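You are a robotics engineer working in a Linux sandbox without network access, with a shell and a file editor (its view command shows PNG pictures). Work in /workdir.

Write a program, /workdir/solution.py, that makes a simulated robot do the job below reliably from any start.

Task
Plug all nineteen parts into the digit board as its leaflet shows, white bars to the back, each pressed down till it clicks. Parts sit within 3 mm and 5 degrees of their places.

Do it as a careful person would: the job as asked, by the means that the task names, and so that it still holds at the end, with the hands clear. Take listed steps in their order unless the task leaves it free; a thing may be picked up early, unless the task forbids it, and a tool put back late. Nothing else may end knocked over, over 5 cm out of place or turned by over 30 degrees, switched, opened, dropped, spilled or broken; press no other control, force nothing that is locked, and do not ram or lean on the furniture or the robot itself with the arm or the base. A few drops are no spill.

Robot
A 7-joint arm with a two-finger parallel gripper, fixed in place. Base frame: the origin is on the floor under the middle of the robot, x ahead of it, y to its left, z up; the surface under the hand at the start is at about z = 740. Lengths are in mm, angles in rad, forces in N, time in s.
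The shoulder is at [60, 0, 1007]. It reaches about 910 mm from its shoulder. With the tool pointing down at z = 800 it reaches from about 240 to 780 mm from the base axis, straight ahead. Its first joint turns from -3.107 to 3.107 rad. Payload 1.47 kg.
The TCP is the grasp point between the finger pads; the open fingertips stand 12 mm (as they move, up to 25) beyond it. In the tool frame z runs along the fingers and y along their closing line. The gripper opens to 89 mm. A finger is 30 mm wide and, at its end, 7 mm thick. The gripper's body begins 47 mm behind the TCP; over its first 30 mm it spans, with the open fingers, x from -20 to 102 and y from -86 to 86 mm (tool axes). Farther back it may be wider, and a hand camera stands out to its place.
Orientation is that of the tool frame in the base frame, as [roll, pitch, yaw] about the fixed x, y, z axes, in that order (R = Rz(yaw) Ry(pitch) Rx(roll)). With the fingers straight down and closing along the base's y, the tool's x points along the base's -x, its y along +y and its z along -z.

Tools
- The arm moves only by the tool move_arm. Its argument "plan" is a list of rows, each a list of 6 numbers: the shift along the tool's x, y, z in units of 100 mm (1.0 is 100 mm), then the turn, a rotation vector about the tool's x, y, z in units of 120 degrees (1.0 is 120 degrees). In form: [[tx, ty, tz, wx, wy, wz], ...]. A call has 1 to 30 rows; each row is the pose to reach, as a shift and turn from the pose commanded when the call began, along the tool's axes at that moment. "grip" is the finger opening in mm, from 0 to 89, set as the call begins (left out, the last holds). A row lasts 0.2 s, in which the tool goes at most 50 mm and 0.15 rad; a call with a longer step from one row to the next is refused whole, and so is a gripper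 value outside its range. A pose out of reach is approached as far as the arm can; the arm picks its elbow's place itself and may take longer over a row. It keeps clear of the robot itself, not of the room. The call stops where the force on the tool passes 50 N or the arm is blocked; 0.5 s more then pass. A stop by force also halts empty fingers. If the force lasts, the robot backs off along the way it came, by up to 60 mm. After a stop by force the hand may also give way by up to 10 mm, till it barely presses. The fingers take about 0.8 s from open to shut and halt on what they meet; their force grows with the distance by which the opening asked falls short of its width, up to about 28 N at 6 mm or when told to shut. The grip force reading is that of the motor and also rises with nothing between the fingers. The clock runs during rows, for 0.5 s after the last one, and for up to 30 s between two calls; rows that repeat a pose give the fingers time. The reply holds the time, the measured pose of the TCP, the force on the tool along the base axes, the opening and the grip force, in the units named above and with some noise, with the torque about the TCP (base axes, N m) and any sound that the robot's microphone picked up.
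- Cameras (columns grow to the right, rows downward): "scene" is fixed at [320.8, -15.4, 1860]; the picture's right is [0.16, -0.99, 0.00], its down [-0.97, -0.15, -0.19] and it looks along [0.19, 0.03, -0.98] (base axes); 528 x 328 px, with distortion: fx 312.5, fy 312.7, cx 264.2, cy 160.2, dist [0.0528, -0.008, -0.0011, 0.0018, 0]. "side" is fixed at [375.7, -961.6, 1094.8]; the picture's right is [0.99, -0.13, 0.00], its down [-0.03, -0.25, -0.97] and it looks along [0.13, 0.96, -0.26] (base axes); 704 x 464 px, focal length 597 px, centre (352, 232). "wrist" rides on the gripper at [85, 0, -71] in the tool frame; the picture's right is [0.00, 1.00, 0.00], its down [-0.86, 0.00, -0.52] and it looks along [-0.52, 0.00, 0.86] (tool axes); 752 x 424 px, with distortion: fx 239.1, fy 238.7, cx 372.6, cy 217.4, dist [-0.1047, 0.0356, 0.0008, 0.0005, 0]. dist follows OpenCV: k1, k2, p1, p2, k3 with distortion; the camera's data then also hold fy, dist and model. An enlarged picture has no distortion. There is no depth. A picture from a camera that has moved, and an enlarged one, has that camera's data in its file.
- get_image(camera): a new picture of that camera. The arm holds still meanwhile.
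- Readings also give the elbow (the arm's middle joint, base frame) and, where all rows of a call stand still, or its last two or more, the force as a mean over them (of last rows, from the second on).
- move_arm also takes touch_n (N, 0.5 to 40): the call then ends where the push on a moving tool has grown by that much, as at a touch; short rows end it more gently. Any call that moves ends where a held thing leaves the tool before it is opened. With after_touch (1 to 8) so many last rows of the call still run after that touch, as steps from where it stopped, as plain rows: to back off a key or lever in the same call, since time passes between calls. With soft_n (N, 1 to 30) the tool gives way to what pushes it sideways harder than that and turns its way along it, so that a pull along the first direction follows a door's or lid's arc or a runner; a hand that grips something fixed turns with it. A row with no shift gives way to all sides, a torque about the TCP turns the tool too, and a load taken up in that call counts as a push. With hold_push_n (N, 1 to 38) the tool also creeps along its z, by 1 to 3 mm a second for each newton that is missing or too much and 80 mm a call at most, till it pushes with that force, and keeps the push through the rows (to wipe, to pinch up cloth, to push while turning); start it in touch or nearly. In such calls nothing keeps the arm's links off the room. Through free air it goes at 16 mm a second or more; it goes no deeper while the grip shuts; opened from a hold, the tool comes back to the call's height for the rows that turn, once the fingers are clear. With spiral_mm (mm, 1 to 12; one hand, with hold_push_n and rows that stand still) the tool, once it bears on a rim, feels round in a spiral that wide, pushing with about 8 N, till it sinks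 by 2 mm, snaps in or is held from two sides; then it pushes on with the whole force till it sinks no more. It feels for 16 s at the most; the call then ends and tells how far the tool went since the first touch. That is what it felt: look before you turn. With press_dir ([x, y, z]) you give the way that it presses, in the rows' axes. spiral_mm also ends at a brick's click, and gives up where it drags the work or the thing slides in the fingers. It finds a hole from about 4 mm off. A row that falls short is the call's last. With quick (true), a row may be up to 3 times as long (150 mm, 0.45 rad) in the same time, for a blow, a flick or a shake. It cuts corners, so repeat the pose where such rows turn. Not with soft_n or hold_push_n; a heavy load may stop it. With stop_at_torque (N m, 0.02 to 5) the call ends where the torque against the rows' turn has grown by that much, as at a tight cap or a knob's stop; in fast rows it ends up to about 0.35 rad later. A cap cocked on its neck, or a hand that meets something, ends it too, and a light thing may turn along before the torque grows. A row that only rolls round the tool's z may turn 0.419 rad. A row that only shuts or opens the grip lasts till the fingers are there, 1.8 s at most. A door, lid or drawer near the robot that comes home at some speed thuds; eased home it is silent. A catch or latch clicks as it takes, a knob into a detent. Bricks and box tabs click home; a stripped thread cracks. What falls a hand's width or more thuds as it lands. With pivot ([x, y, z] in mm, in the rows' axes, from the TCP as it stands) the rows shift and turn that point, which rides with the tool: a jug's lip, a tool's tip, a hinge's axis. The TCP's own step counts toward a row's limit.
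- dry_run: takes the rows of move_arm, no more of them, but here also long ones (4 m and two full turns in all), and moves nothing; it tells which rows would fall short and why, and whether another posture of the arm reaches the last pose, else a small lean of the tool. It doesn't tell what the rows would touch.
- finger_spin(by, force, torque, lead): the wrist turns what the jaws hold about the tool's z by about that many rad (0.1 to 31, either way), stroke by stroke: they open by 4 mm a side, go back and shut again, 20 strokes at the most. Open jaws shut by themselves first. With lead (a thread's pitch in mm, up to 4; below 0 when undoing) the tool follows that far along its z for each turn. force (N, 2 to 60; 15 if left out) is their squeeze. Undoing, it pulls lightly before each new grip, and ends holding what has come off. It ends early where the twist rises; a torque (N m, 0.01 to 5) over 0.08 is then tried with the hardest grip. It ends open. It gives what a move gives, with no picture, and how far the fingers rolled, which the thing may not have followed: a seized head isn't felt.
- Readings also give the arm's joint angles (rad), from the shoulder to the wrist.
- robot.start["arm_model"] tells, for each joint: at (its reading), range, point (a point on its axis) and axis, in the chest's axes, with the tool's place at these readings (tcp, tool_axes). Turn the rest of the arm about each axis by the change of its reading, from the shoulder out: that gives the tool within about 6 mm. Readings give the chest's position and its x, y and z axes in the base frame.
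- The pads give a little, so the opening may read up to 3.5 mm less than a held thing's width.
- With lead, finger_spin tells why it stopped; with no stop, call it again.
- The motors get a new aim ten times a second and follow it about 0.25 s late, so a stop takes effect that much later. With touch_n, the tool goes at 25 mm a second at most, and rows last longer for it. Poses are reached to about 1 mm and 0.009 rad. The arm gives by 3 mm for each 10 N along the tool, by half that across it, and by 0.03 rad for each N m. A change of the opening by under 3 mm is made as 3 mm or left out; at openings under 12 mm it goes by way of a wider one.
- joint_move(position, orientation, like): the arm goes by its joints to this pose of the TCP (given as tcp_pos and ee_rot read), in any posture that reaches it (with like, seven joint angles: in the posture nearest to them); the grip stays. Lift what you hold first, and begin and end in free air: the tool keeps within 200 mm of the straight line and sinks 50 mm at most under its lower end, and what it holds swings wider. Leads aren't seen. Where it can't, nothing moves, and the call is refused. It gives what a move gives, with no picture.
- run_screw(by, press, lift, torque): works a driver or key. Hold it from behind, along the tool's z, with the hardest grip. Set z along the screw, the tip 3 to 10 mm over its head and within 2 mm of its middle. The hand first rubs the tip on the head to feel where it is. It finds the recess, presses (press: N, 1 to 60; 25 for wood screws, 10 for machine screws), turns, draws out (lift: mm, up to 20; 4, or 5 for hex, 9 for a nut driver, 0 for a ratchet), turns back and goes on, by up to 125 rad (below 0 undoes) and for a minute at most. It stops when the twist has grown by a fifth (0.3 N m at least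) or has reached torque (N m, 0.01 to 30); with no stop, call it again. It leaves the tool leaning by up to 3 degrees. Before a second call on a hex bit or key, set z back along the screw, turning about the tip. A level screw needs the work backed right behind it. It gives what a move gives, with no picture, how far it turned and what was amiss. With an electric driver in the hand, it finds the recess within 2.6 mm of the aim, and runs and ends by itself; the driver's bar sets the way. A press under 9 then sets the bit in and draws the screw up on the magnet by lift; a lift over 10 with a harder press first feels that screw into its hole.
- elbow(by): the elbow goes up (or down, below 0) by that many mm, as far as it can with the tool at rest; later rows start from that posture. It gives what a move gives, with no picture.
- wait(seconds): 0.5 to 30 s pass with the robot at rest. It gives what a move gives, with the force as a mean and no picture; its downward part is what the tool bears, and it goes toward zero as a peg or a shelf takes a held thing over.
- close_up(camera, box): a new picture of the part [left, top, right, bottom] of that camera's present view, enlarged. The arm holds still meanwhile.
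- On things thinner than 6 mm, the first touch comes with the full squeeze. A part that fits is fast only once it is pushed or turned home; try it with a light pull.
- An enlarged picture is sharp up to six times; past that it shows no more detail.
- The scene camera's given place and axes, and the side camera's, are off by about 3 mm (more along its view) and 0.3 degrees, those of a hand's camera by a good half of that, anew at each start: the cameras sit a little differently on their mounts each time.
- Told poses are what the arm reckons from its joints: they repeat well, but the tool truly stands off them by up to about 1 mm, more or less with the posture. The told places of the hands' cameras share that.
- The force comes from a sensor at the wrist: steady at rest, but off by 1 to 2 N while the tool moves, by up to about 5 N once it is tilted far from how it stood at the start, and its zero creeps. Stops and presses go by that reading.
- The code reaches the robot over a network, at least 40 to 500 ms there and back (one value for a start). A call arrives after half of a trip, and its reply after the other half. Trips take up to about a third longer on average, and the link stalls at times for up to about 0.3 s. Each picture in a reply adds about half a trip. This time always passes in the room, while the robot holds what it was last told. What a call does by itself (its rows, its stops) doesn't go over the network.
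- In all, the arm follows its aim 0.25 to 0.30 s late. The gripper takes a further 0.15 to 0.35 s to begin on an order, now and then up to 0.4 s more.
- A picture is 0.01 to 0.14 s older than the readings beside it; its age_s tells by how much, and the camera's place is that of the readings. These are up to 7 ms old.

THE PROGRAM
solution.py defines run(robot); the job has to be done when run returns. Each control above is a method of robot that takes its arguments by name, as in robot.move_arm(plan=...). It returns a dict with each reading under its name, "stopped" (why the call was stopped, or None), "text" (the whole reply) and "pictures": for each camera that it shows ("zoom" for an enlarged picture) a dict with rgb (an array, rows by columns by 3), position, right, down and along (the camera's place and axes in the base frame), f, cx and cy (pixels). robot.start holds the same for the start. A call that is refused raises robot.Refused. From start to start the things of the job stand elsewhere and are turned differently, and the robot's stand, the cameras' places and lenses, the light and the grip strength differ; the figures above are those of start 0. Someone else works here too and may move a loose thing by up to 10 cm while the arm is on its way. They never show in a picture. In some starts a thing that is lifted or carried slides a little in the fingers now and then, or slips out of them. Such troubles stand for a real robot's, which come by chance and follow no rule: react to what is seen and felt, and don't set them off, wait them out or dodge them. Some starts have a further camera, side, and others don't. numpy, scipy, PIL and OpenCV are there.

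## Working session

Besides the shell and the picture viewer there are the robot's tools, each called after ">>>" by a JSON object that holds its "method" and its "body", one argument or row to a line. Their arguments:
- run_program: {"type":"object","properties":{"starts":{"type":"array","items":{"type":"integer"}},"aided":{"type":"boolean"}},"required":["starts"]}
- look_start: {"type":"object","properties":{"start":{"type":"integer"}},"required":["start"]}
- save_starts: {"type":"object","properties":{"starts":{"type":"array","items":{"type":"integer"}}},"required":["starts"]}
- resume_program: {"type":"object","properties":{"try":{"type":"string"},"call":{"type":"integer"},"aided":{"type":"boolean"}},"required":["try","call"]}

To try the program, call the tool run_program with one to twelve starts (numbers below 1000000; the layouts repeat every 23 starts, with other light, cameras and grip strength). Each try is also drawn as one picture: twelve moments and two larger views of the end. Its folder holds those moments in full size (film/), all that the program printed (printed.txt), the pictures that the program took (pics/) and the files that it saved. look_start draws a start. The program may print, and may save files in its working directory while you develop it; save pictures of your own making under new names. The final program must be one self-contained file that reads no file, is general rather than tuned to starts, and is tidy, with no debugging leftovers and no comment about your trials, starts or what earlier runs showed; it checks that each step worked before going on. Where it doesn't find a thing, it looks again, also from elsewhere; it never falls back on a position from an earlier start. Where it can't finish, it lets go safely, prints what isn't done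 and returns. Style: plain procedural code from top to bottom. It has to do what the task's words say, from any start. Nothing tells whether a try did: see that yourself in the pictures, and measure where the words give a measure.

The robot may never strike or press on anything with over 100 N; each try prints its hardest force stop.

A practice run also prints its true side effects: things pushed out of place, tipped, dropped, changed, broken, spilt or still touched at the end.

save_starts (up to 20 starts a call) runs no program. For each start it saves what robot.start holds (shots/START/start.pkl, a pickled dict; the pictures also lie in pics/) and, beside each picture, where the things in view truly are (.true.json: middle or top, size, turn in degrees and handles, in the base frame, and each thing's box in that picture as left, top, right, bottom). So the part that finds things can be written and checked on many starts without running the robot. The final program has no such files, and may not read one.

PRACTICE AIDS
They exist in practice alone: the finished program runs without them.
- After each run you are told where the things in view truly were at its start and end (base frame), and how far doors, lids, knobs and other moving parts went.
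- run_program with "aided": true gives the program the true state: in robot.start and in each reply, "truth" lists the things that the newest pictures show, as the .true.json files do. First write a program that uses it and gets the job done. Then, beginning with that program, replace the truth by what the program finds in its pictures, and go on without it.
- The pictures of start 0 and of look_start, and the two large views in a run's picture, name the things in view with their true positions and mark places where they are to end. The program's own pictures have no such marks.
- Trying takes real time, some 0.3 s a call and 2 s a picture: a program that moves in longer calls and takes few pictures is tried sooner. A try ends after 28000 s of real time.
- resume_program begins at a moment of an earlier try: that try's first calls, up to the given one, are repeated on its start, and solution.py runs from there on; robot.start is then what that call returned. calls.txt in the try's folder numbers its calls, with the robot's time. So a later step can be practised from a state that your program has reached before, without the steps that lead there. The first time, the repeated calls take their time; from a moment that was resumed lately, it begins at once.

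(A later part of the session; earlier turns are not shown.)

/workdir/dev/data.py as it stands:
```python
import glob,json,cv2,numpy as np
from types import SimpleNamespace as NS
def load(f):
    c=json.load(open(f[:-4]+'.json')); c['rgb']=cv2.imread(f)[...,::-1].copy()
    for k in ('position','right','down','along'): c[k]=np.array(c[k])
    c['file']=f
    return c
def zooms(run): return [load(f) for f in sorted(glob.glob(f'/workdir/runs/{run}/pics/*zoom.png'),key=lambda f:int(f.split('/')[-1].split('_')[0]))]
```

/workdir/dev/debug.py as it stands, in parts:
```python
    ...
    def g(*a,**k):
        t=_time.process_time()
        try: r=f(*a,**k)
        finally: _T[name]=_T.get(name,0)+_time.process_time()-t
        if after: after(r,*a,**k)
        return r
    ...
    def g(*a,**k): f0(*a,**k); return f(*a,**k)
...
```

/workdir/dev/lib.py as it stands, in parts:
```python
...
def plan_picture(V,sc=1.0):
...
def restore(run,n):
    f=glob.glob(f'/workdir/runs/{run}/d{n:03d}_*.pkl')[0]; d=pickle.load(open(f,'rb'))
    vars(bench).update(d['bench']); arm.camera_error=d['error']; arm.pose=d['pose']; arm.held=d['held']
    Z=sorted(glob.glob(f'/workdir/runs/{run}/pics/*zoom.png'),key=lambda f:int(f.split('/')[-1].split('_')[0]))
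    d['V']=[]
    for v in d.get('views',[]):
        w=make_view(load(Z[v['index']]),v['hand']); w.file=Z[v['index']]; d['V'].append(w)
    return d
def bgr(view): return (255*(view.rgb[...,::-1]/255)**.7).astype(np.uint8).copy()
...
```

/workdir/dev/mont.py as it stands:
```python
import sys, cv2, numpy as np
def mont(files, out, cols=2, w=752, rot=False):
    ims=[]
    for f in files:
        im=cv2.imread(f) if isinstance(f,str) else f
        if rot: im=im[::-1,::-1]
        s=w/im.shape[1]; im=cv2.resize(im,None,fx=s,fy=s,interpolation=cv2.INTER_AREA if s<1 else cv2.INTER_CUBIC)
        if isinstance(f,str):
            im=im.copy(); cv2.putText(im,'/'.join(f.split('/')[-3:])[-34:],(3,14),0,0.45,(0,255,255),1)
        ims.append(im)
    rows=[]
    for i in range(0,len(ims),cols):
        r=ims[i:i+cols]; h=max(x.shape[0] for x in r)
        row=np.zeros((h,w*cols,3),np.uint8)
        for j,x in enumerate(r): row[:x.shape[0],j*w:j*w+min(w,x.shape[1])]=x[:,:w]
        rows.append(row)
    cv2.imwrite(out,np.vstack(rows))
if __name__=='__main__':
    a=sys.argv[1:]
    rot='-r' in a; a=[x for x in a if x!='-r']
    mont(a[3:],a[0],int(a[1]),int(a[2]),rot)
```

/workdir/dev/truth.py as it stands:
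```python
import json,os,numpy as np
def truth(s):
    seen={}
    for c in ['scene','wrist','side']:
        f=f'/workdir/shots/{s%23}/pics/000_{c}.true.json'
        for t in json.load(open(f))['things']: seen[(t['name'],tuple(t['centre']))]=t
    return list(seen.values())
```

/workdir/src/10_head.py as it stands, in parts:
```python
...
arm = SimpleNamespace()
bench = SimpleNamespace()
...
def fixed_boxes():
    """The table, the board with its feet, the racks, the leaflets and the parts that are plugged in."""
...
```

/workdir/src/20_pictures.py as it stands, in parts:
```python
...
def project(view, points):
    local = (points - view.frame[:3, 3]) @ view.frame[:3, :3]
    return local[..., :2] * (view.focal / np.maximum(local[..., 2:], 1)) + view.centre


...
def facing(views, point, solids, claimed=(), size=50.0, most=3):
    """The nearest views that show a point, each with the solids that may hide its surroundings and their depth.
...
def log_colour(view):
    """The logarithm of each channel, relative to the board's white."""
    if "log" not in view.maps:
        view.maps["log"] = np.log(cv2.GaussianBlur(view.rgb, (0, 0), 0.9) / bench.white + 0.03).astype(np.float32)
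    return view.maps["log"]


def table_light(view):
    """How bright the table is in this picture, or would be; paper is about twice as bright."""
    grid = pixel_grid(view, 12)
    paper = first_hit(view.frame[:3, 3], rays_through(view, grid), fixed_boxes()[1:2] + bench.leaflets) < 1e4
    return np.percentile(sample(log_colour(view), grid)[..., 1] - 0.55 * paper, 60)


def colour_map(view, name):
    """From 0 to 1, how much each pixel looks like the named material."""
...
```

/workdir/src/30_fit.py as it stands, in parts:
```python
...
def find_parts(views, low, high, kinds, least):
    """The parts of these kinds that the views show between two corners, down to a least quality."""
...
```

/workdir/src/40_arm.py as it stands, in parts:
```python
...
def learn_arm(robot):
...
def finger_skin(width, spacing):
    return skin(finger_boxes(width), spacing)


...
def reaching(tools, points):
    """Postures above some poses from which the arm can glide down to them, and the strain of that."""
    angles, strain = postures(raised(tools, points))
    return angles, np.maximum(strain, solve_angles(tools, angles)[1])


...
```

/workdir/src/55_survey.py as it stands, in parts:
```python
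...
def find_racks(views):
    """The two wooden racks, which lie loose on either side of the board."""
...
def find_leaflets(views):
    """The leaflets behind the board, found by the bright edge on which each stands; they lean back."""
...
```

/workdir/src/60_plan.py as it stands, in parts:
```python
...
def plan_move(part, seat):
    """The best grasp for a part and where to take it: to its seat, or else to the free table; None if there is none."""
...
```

View /tmp/o.png

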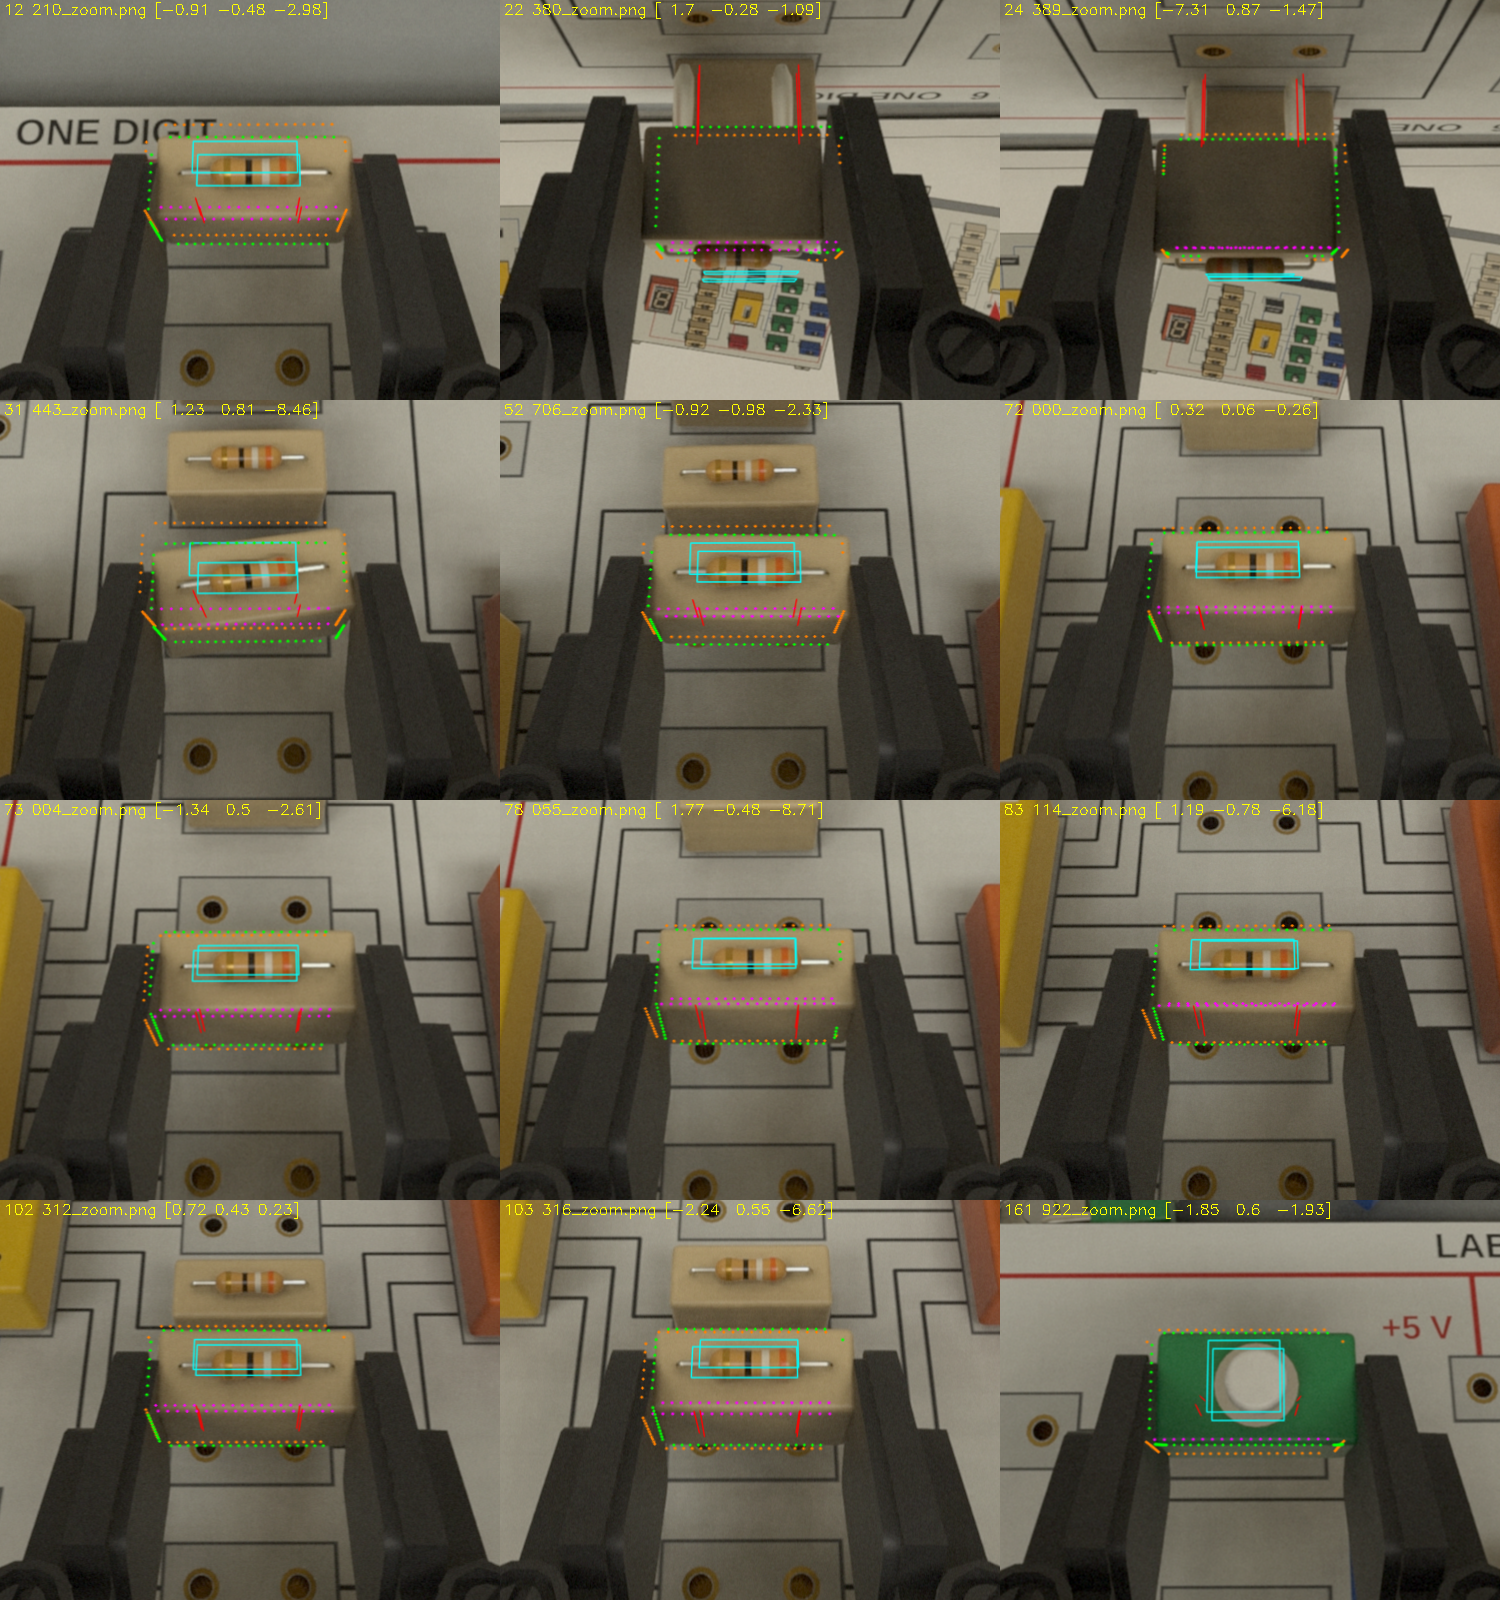

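```bash
cd /workdir && tail -n +231 runs/016_start0/printed.txt | cut -c1-200 | head -40; cat > dev/p1.py <<'EOF'
from lib import *
import pickle
class R: start=pickle.load(open('/workdir/shots/0/start.pkl','rb'))
learn_arm(R)
for n in (39,43,37):
    d=restore('016_start0',n); arm.angles=d['angles']; r=plan_move(d['part'],d['seat']); g=r.grasp
    t=r.goal@np.linalg.inv(g.held)
    print(n,r.cost,'pick',g.tool[:3,3],g.tool[:3,2],g.tool[:3,0],g.angles,'plug',t[:3,3],t[:3,2],t[:3,0],reaching(t[None],finger_skin(32,50)))
    print([ (b[0][:3,3],b[1],b[2],np.degrees(np.arctan2(b[0][1,0],b[0][0,0]))) for b in bench.leaflets])
EOF
OMP_NUM_THREADS=1 python3 dev/p1.py; sed -n 545,640p runs/016_start0/calls.txt | awk '{printf "%s %s %s | ", $1,$2,$4}'
```

```text
  close d139 beige [ 326. -278.  760.] q3.00 -> [ 320.6 -269.2  756.1] q2.21 up[-0. -1. -0.] [ 0.69  0.92  0.93  0.91 -0.43]
  plan d140 stage cost 11.3 (0.8) w14 o23.0 lean 0/42 over 11.0 [ 333. -270.  756.]
  close d141 beige [ 327. -277.  760.] q3.00 -> [ 303.4 -252.7  746.5] q2.22 up[-1.  0. -0.] [0.98 0.97 0.89 0.91 0.23]
  plan d142 plug cost 3.4 (1.7) w32 o41.0 lean 30/60 over 7.9 
  held d143 [ 0.15 -0.57 -6.94] [ 0.21  2.08 -0.19] sockets [0. 0.]
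   press 14 1.57 1.27 [-1.9, 0.7, 12.6] 18.0 []
   press 18 1.57 0.27 [-1.7, -0.4, 16.0] 18.0 ['heard: snap']
   press 22 1.57 0.27 [-2.3, 0.0, 21.0] 18.0 []
   press 26 1.57 0.17 [-1.2, -0.4, 24.9] 18.5 []
   press 30 1.57 0.17 [-2.3, 0.0, 30.4] 18.5 []
   press 34 1.57 0.17 [-2.4, 0.3, 33.5] 18.7 []
   press 38 1.57 0.17 [-1.2, 1.3, 37.4] 16.1 []
   STOP stopped in row 1: the held thing left the tool; the commanded pose is now the measured one [495.3, -36.9, 809.5] [1.1, -0.7, 0.7]
== green [63. 84.] t=3253.9 call 1476
  close d144 green [357. 166. 749.] q2.23 -> None
Trying another viewpoint: no clear way was found.
  survey d145 14 2 3 9 bei2.1 bei2.3 bei1.0 bei1.5 bei1.1 bei1.3 gre2.2 gre2.2 gre2.2 blu2.2 blu2.3 blu2.3 blu2.3 bla1.1 bla1.1 bla1.1 bla1.1 bla1.1
  close d146 green [356. 165. 749.] q2.24 -> [356.2 165.2 753.1] q1.55 up[1.   0.01 0.01] [ 0.86  0.93  0.44  0.9  -4.17]
  plan d147 plug cost 2.4 (1.6) w32 o41.0 lean 44/45 over 0.3 
  held d148 [-11.     0.61   1.24] [-0.41  3.57 -0.31] sockets [0. 0.]
  held d149 [-0.94  0.53  0.75] [-0.28  0.33  0.1 ] sockets [0. 0.]
  held d150 [ 1.21  0.13 -0.69] [-0.13 -0.39  0.07] sockets [0. 0.]
  held d151 [1.53 0.17 0.13] [-0.16 -1.22  0.06] sockets [0. 0.]
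  held d152 [0.76 0.13 0.81] [-0.05 -0.6   0.04] sockets [0. 0.]
  held d153 [0.8  0.01 0.08] [-0.06 -0.43  0.02] sockets [0. 0.]
Trying again with the green part: the part sits too badly in the fingers.
While clearing the hand: no clear way was found.
While clearing the hand: no clear way was found.
While clearing the hand: no clear way was found.
Trying again with the green part: the part slipped.
Trying another viewpoint: no clear way was found.
  survey d154 14 2 3 8 bei2.1 bei2.3 bei1.3 bei1.1 bei1.3 gre2.1 gre2.2 gre2.3 blu2.2 blu2.2 blu2.3 red1.1 bla1.0 bla1.2 bla1.8 bla1.2 bla1.1 bla1.2
  close d155 green [655.  94. 774.] q2.12 -> [654.5  93.1 772.7] q2.17 up[ 1.   -0.02 -0.04] [0.92 0.95 0.9  0.8  0.65]
  plan d156 stage cost 6.5 (0.5) w32 o41.0 lean 3/0 over 9.5 [391. -73. 749.]
  close d157 green [389. -82. 750.] q3.00 -> None
Trying another viewpoint: no clear way was found.
Trying another viewpoint: no clear way was found.
Trying another viewpoint: no clear way was found.
  survey d158 13 2 3 5 bei2.2 bei2.2 bei1.5 bei1.3 bei1.1 bei1.1 gre2.2 gre2.2 gre2.2 blu1.0 blu2.2 blu2.2 blu2.3 blu2.2 red1.0 bla1.1 bla1.3 bla1.2 bla1.4 bla1.1 bla1.4
  close d159 green [371.  40. 749.] q2.25 -> [370.4  39.1 749.2] q2.19 up[ 1.   -0.    0.01] [ 0.92  0.97  0.87  0.9  -0.4 ]
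39 3.555949655081032 pick [384.27 -95.93 769.97] [ 0.17  0.63 -0.76] [-0.19 -0.73 -0.65] [-0.67 -0.01  0.01  2.51  0.74  1.1   0.66] plug [593.23 -37.9  785.46] [ 0.77 -0.   -0.64] [ 0.64 -0.    0.77] (array([[-0.14,  0.37,  0.  ,  2.57, -0.16, -0.68,  0.04]]), array([0.04]))
[(array([750.03,   7.44, 739.63]), array([   0., -314.,  -20.]), array([ 120., -130.,  320.]), np.float64(-1.9045923495975168)), (array([782.58,   7.31, 739.63]), array([   0., -210.,  -20.]), array([120., 210., 320.]), np.float64(1.72205980625704)), (array([778.31,   7.33, 739.63]), array([  0., 398., -20.]), array([120., 630., 320.]), np.float64(-0.18303472114090483))]
43 1.9494899080896144 pick [408.66 -83.86 770.23] [-0.18  0.03 -0.98] [ 0.98 -0.02 -0.18] [-0.23 -0.06  0.    2.43 -0.01  0.96 -0.2 ] plug [605.74 -37.96 792.58] [ 0.77 -0.   -0.64] [ 0.64 -0.    0.77] (array([[-0.13,  0.39,  0.  ,  2.53, -0.16, -0.66,  0.04]]), array([0.03]))
[(array([748.77,   7.45, 739.63]), array([   0., -310.,  -20.]), array([ 120., -130.,  320.]), np.float64(-1.6472544095958934)), (array([782.37,   7.31, 739.63]), array([   0., -218.,  -20.]), array([120., 214., 320.]), np.float64(1.72154137700103)), (array([776.62,   7.33, 739.63]), array([  0., 398., -20.]), array([120., 666., 320.]), np.float64(-0.38916021634643094))]
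37 6.618337710973755 pick [398.85 -89.49 767.74] [-0.01  0.02 -1.  ] [ 0.74 -0.68 -0.02] [-0.26 -0.21 -0.    2.61  0.02  0.76  0.46] plug [386.55 -88.89 765.18] [-0.  0. -1.] [-0.24 -0.97  0.  ] (array([[-0.27, -0.21, -0.  ,  2.69, -0.  ,  0.67,  1.55]]), array([0.]))
[(array([750.03,   7.44, 739.63]), array([   0., -314.,  -20.]), array([ 120., -130.,  320.]), np.float64(-1.9045923495975168)), (array([782.58,   7.31, 739.63]), array([   0., -210.,  -20.]), array([120., 210., 320.]), np.float64(1.72205980625704)), (array([778.31,   7.33, 739.63]), array([  0., 398., -20.]), array([120., 630., 320.]), np.float64(-0.18303472114090483))]
545 1195.1 move_arm | 546 1196.9 move_arm | 547 1198.7 move_arm | 548 1202.8 joint_move | 549 1206.5 joint_move | 550 1208.1 move_arm | 551 1210.1 move_arm | 552 1211.8 move_arm | 553 1213.1 move_arm | 554 1215.2 move_arm | 555 1217.9 joint_move | 556 1218.5 close_up | 557 1220.8 joint_move | 558 1221.4 close_up | 559 1227.7 move_arm | 560 1230.4 joint_move | 561 1231.8 move_arm | 562 1232.3 close_up | 563 1235.2 move_arm | 564 1237.0 move_arm | 565 1239.4 move_arm | 566 1242.2 joint_move | 567 1244.9 joint_move | 568 1246.3 move_arm | 569 1246.7 close_up | 570 1248.8 move_arm | 571 1251.1 joint_move | 572 1253.1 joint_move | 573 1254.6 move_arm | 574 1258.4 move_arm | 575 1259.9 move_arm | 576 1261.5 move_arm | 577 1263.5 move_arm | 578 1266.2 joint_move | 579 1268.1 joint_move | 580 1269.9 joint_move | 581 1274.2 joint_move | 582 1274.7 close_up | 583 1277.2 joint_move | 584 1277.7 close_up | 585 1280.2 joint_move | 586 1280.6 close_up | 587 1283.9 joint_move | 588 1284.4 close_up | 589 1286.6 joint_move | 590 1287.0 close_up | 591 1290.0 joint_move | 592 1290.5 close_up | 593 1292.6 joint_move | 594 1293.0 close_up | 595 1295.7 joint_move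 | 596 1296.2 close_up | 597 1298.4 joint_move | 598 1299.0 close_up | 599 1302.0 joint_move | 600 1302.5 close_up | 601 1306.1 joint_move | 602 1306.5 close_up | 603 1308.5 joint_move | 604 1309.0 close_up | 605 1311.8 joint_move | 606 1312.2 close_up | 607 1314.2 joint_move | 608 1314.6 close_up | 609 1339.4 joint_move | 610 1339.8 close_up | 611 1342.4 joint_move | 612 1343.0 close_up | 613 1352.5 joint_move | 614 1353.0 close_up | 615 1356.1 joint_move | 616 1356.6 close_up | 617 1362.2 move_arm | 618 1364.7 joint_move | 619 1366.1 move_arm | 620 1366.6 close_up | 621 1369.6 move_arm | 622 1371.4 move_arm | 623 1373.5 move_arm | 624 1375.7 move_arm | 625 1378.0 joint_move | 626 1380.0 joint_move | 627 1381.8 joint_move | 628 1383.7 joint_move | 629 1386.8 joint_move | 630 1387.3 close_up | 631 1389.8 joint_move | 632 1390.2 close_up | 633 1392.5 joint_move | 634 1393.0 close_up | 635 1395.3 joint_move | 636 1395.8 close_up | 637 1398.1 joint_move | 638 1398.6 close_up | 639 1401.6 joint_move | 640 1402.2 close_up | 
```

```bash
cd /workdir && cat > dev/p2.py <<'EOF'
from lib import *
import pickle
class R: start=pickle.load(open('/workdir/shots/0/start.pkl','rb'))
learn_arm(R); print(arm.low,arm.high)
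Z=sorted(glob.glob(f'/workdir/runs/016_start0/pics/*zoom.png'),key=lambda f:int(f.split('/')[-1].split('_')[0]))
for n in (38,40,42,44):
    d=restore('016_start0',n); print(n,[v.file[-13:] for v in d['V']][:3])
d=restore('016_start0',40); V=d['V']
xs, ys = np.arange(150.0, 270, 2), np.arange(-560.0, 700, 4)
cv2.imwrite('/tmp/o.png',plan_picture(V,1.2))
EOF
OMP_NUM_THREADS=1 python3 dev/p2.py; sed -n 470,545p runs/016_start0/calls.txt | awk '{printf "%s %s %s | ", $1,$2,$4}'
```

```text
[-2.9  -1.87 -2.9   0.1  -2.9  -1.51 -2.9 ] [2.9  1.91 2.9  3.01 2.9  2.96 2.9 ]
38 ['/530_zoom.png', '/532_zoom.png']
40 ['/553_zoom.png', '/562_zoom.png', '/564_zoom.png']
42 ['/594_zoom.png', '/596_zoom.png']
44 ['/633_zoom.png', '/635_zoom.png', '/637_zoom.png']
470 1029.3 close_up | 471 1031.9 joint_move | 472 1032.4 close_up | 473 1038.2 joint_move | 474 1038.6 close_up | 475 1040.8 joint_move | 476 1041.3 close_up | 477 1046.3 move_arm | 478 1048.2 joint_move | 479 1049.6 move_arm | 480 1050.1 close_up | 481 1053.0 move_arm | 482 1054.7 move_arm | 483 1057.1 move_arm | 484 1059.3 joint_move | 485 1061.4 joint_move | 486 1062.8 move_arm | 487 1064.2 move_arm | 488 1066.5 joint_move | 489 1068.4 joint_move | 490 1069.8 move_arm | 491 1074.2 move_arm | 492 1075.8 move_arm | 493 1077.7 move_arm | 494 1079.5 move_arm | 495 1081.8 joint_move | 496 1085.6 joint_move | 497 1092.8 joint_move | 498 1093.2 close_up | 499 1096.0 joint_move | 500 1096.5 close_up | 501 1099.3 joint_move | 502 1099.8 close_up | 503 1102.1 joint_move | 504 1102.5 close_up | 505 1105.4 joint_move | 506 1105.9 close_up | 507 1108.2 joint_move | 508 1108.8 close_up | 509 1110.9 joint_move | 510 1111.3 close_up | 511 1114.1 joint_move | 512 1114.6 close_up | 513 1117.7 joint_move | 514 1118.1 close_up | 515 1120.3 joint_move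 | 516 1120.9 close_up | 517 1123.5 joint_move | 518 1124.0 close_up | 519 1126.2 joint_move | 520 1126.7 close_up | 521 1128.9 joint_move | 522 1129.4 close_up | 523 1131.5 joint_move | 524 1131.9 close_up | 525 1152.1 joint_move | 526 1152.6 close_up | 527 1156.1 joint_move | 528 1156.5 close_up | 529 1161.5 joint_move | 530 1162.0 close_up | 531 1164.4 joint_move | 532 1164.9 close_up | 533 1169.8 joint_move | 534 1170.2 close_up | 535 1172.4 joint_move | 536 1172.9 close_up | 537 1177.7 joint_move | 538 1178.3 close_up | 539 1180.6 joint_move | 540 1181.1 close_up | 541 1187.5 move_arm | 542 1190.4 joint_move | 543 1191.6 move_arm | 544 1192.1 close_up | 545 1195.1 move_arm | 
```

View /tmp/o.png

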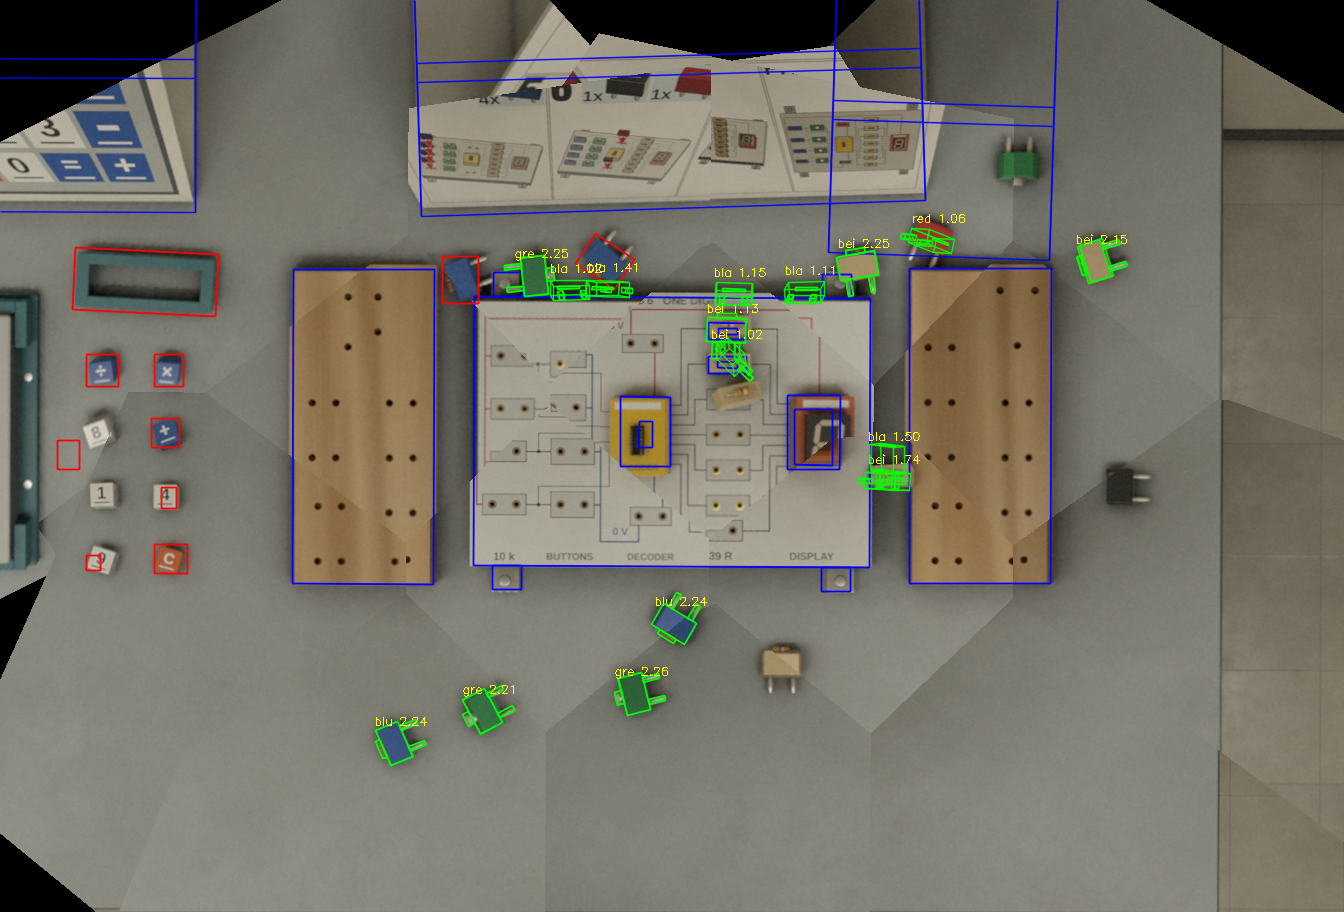

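```bash
cd /workdir && wc -l runs/016_start0/calls.txt && python3 - <<'EOF'
import pickle,glob
L=[l.split() for l in open('/workdir/runs/016_start0/calls.txt')]
C=[i for i,l in enumerate(L) if l[3]=='close_up']
print(set(' '.join(l[3:]) for l in L))
for n in (38,42):
    d=pickle.load(open(glob.glob(f'/workdir/runs/016_start0/d{n:03d}*')[0],'rb'))
    i=C[d['views'][-1]['index']]
    print(n,' | '.join(' '.join(l[:2]+l[3:]) for l in L[i:i+26]))
EOF
```

```text
1694 runs/016_start0/calls.txt
{'move_arm', 'joint_move', 'close_up'}
38 422 914.9 close_up | 423 922.4 move_arm | 424 924.3 joint_move | 425 925.7 move_arm | 426 926.1 close_up | 427 929.1 move_arm | 428 930.7 move_arm | 429 933.1 move_arm | 430 935.4 joint_move | 431 938.2 joint_move | 432 940.0 move_arm | 433 941.3 move_arm | 434 944.2 joint_move | 435 947.0 joint_move | 436 948.4 move_arm | 437 951.9 move_arm | 438 953.5 move_arm | 439 955.3 move_arm | 440 957.1 move_arm | 441 959.2 joint_move | 442 959.8 close_up | 443 966.6 joint_move | 444 967.0 close_up | 445 969.6 joint_move | 446 970.2 close_up | 447 973.3 joint_move
42 476 1041.3 close_up | 477 1046.3 move_arm | 478 1048.2 joint_move | 479 1049.6 move_arm | 480 1050.1 close_up | 481 1053.0 move_arm | 482 1054.7 move_arm | 483 1057.1 move_arm | 484 1059.3 joint_move | 485 1061.4 joint_move | 486 1062.8 move_arm | 487 1064.2 move_arm | 488 1066.5 joint_move | 489 1068.4 joint_move | 490 1069.8 move_arm | 491 1074.2 move_arm | 492 1075.8 move_arm | 493 1077.7 move_arm | 494 1079.5 move_arm | 495 1081.8 joint_move | 496 1085.6 joint_move | 497 1092.8 joint_move | 498 1093.2 close_up | 499 1096.0 joint_move | 500 1096.5 close_up | 501 1099.3 joint_move
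```

```bash
cd /workdir && cat > dev/c4.py <<'EOF'
import lib
from lib import *
d=restore('016_start0',1); V=d['V']; bench.leaflets=find_leaflets(V); bench.racks=find_racks(V)
P=np.array([541,-369,746.]); W=facing(V,P,fixed_boxes()); ims=[]
for P in ([541,-369,746.],[706,60,750.],[560,-172,750.]):
  P=np.array(P); W=facing(V,P,[])
  for v in W[:2]:
    c=project(v,P); cr=lambda im:cv2.getRectSubPix(im,(120,120),(float(c[0]),float(c[1])))
    r,g,b=cv2.split(log_colour(v)); red,warm=r-g,g-b; rust=red-warm/2; light=np.maximum(np.maximum(r,g),b)-table_light(v)
    u=lambda a,lo,hi:cv2.applyColorMap(np.clip((a-lo)/(hi-lo)*255,0,255).astype(np.uint8),cv2.COLORMAP_JET)
    ims+=[cr(bgr(v)),cr(u(colour_map(v,'black'),0,1)),cr(u(np.hypot(red,warm),0,.5)),cr(u(light,-2.5,.5))]
mont(ims,'/tmp/o.png',8,190)
_f=lib.fit_part
def fp(kind,seed,*a): r=_f(kind,seed,*a); print('  seed',kind,seed,r.middle,r.quality,np.array(r.dbg)); return r
lib.fit_part=fp
low, high = bench.board[:2, 3] - (400, 520), bench.board[:2, 3] + (340, 520)
find_parts(V,low,high,['black'],1.0)
EOF
OMP_NUM_THREADS=1 python3 dev/c4.py
```

```text
  seed black [188.86 160.11 761.63] [183.61 156.8  768.61] 1.1085207036388396 [ 1.16  0.97  0.39  0.06 -5.53]
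  seed black [708.86  96.11 753.63] [706.2   88.48 751.34] 1.7790552726017868 [0.56 0.91 0.68 0.72 3.26]
  seed black [ 568.86 -167.89  761.63] [ 569.97 -170.11  756.21] 1.1639552721735953 [0.73 0.68 0.57 0.03 3.28]
  seed black [ 704.86 -107.89  753.63] [ 704.3  -103.25  745.43] 0.611089846025751 [ 0.4   0.72  0.71 -0.64  9.02]
  seed black [704.86   0.11 746.63] [705.31  -3.27 748.37] 1.6457715251236267 [0.59 0.81 0.69 0.74 3.94]
  seed black [704.86 -39.89 746.63] [704.67 -39.79 748.11] 1.5355280333123782 [0.55 0.8  0.61 0.69 3.93]
  seed black [ 552.86 -359.89  746.63] [ 544.6  -364.79  745.27] 1.8567546372031696 [0.8  0.69 0.82 0.86 0.64]
```

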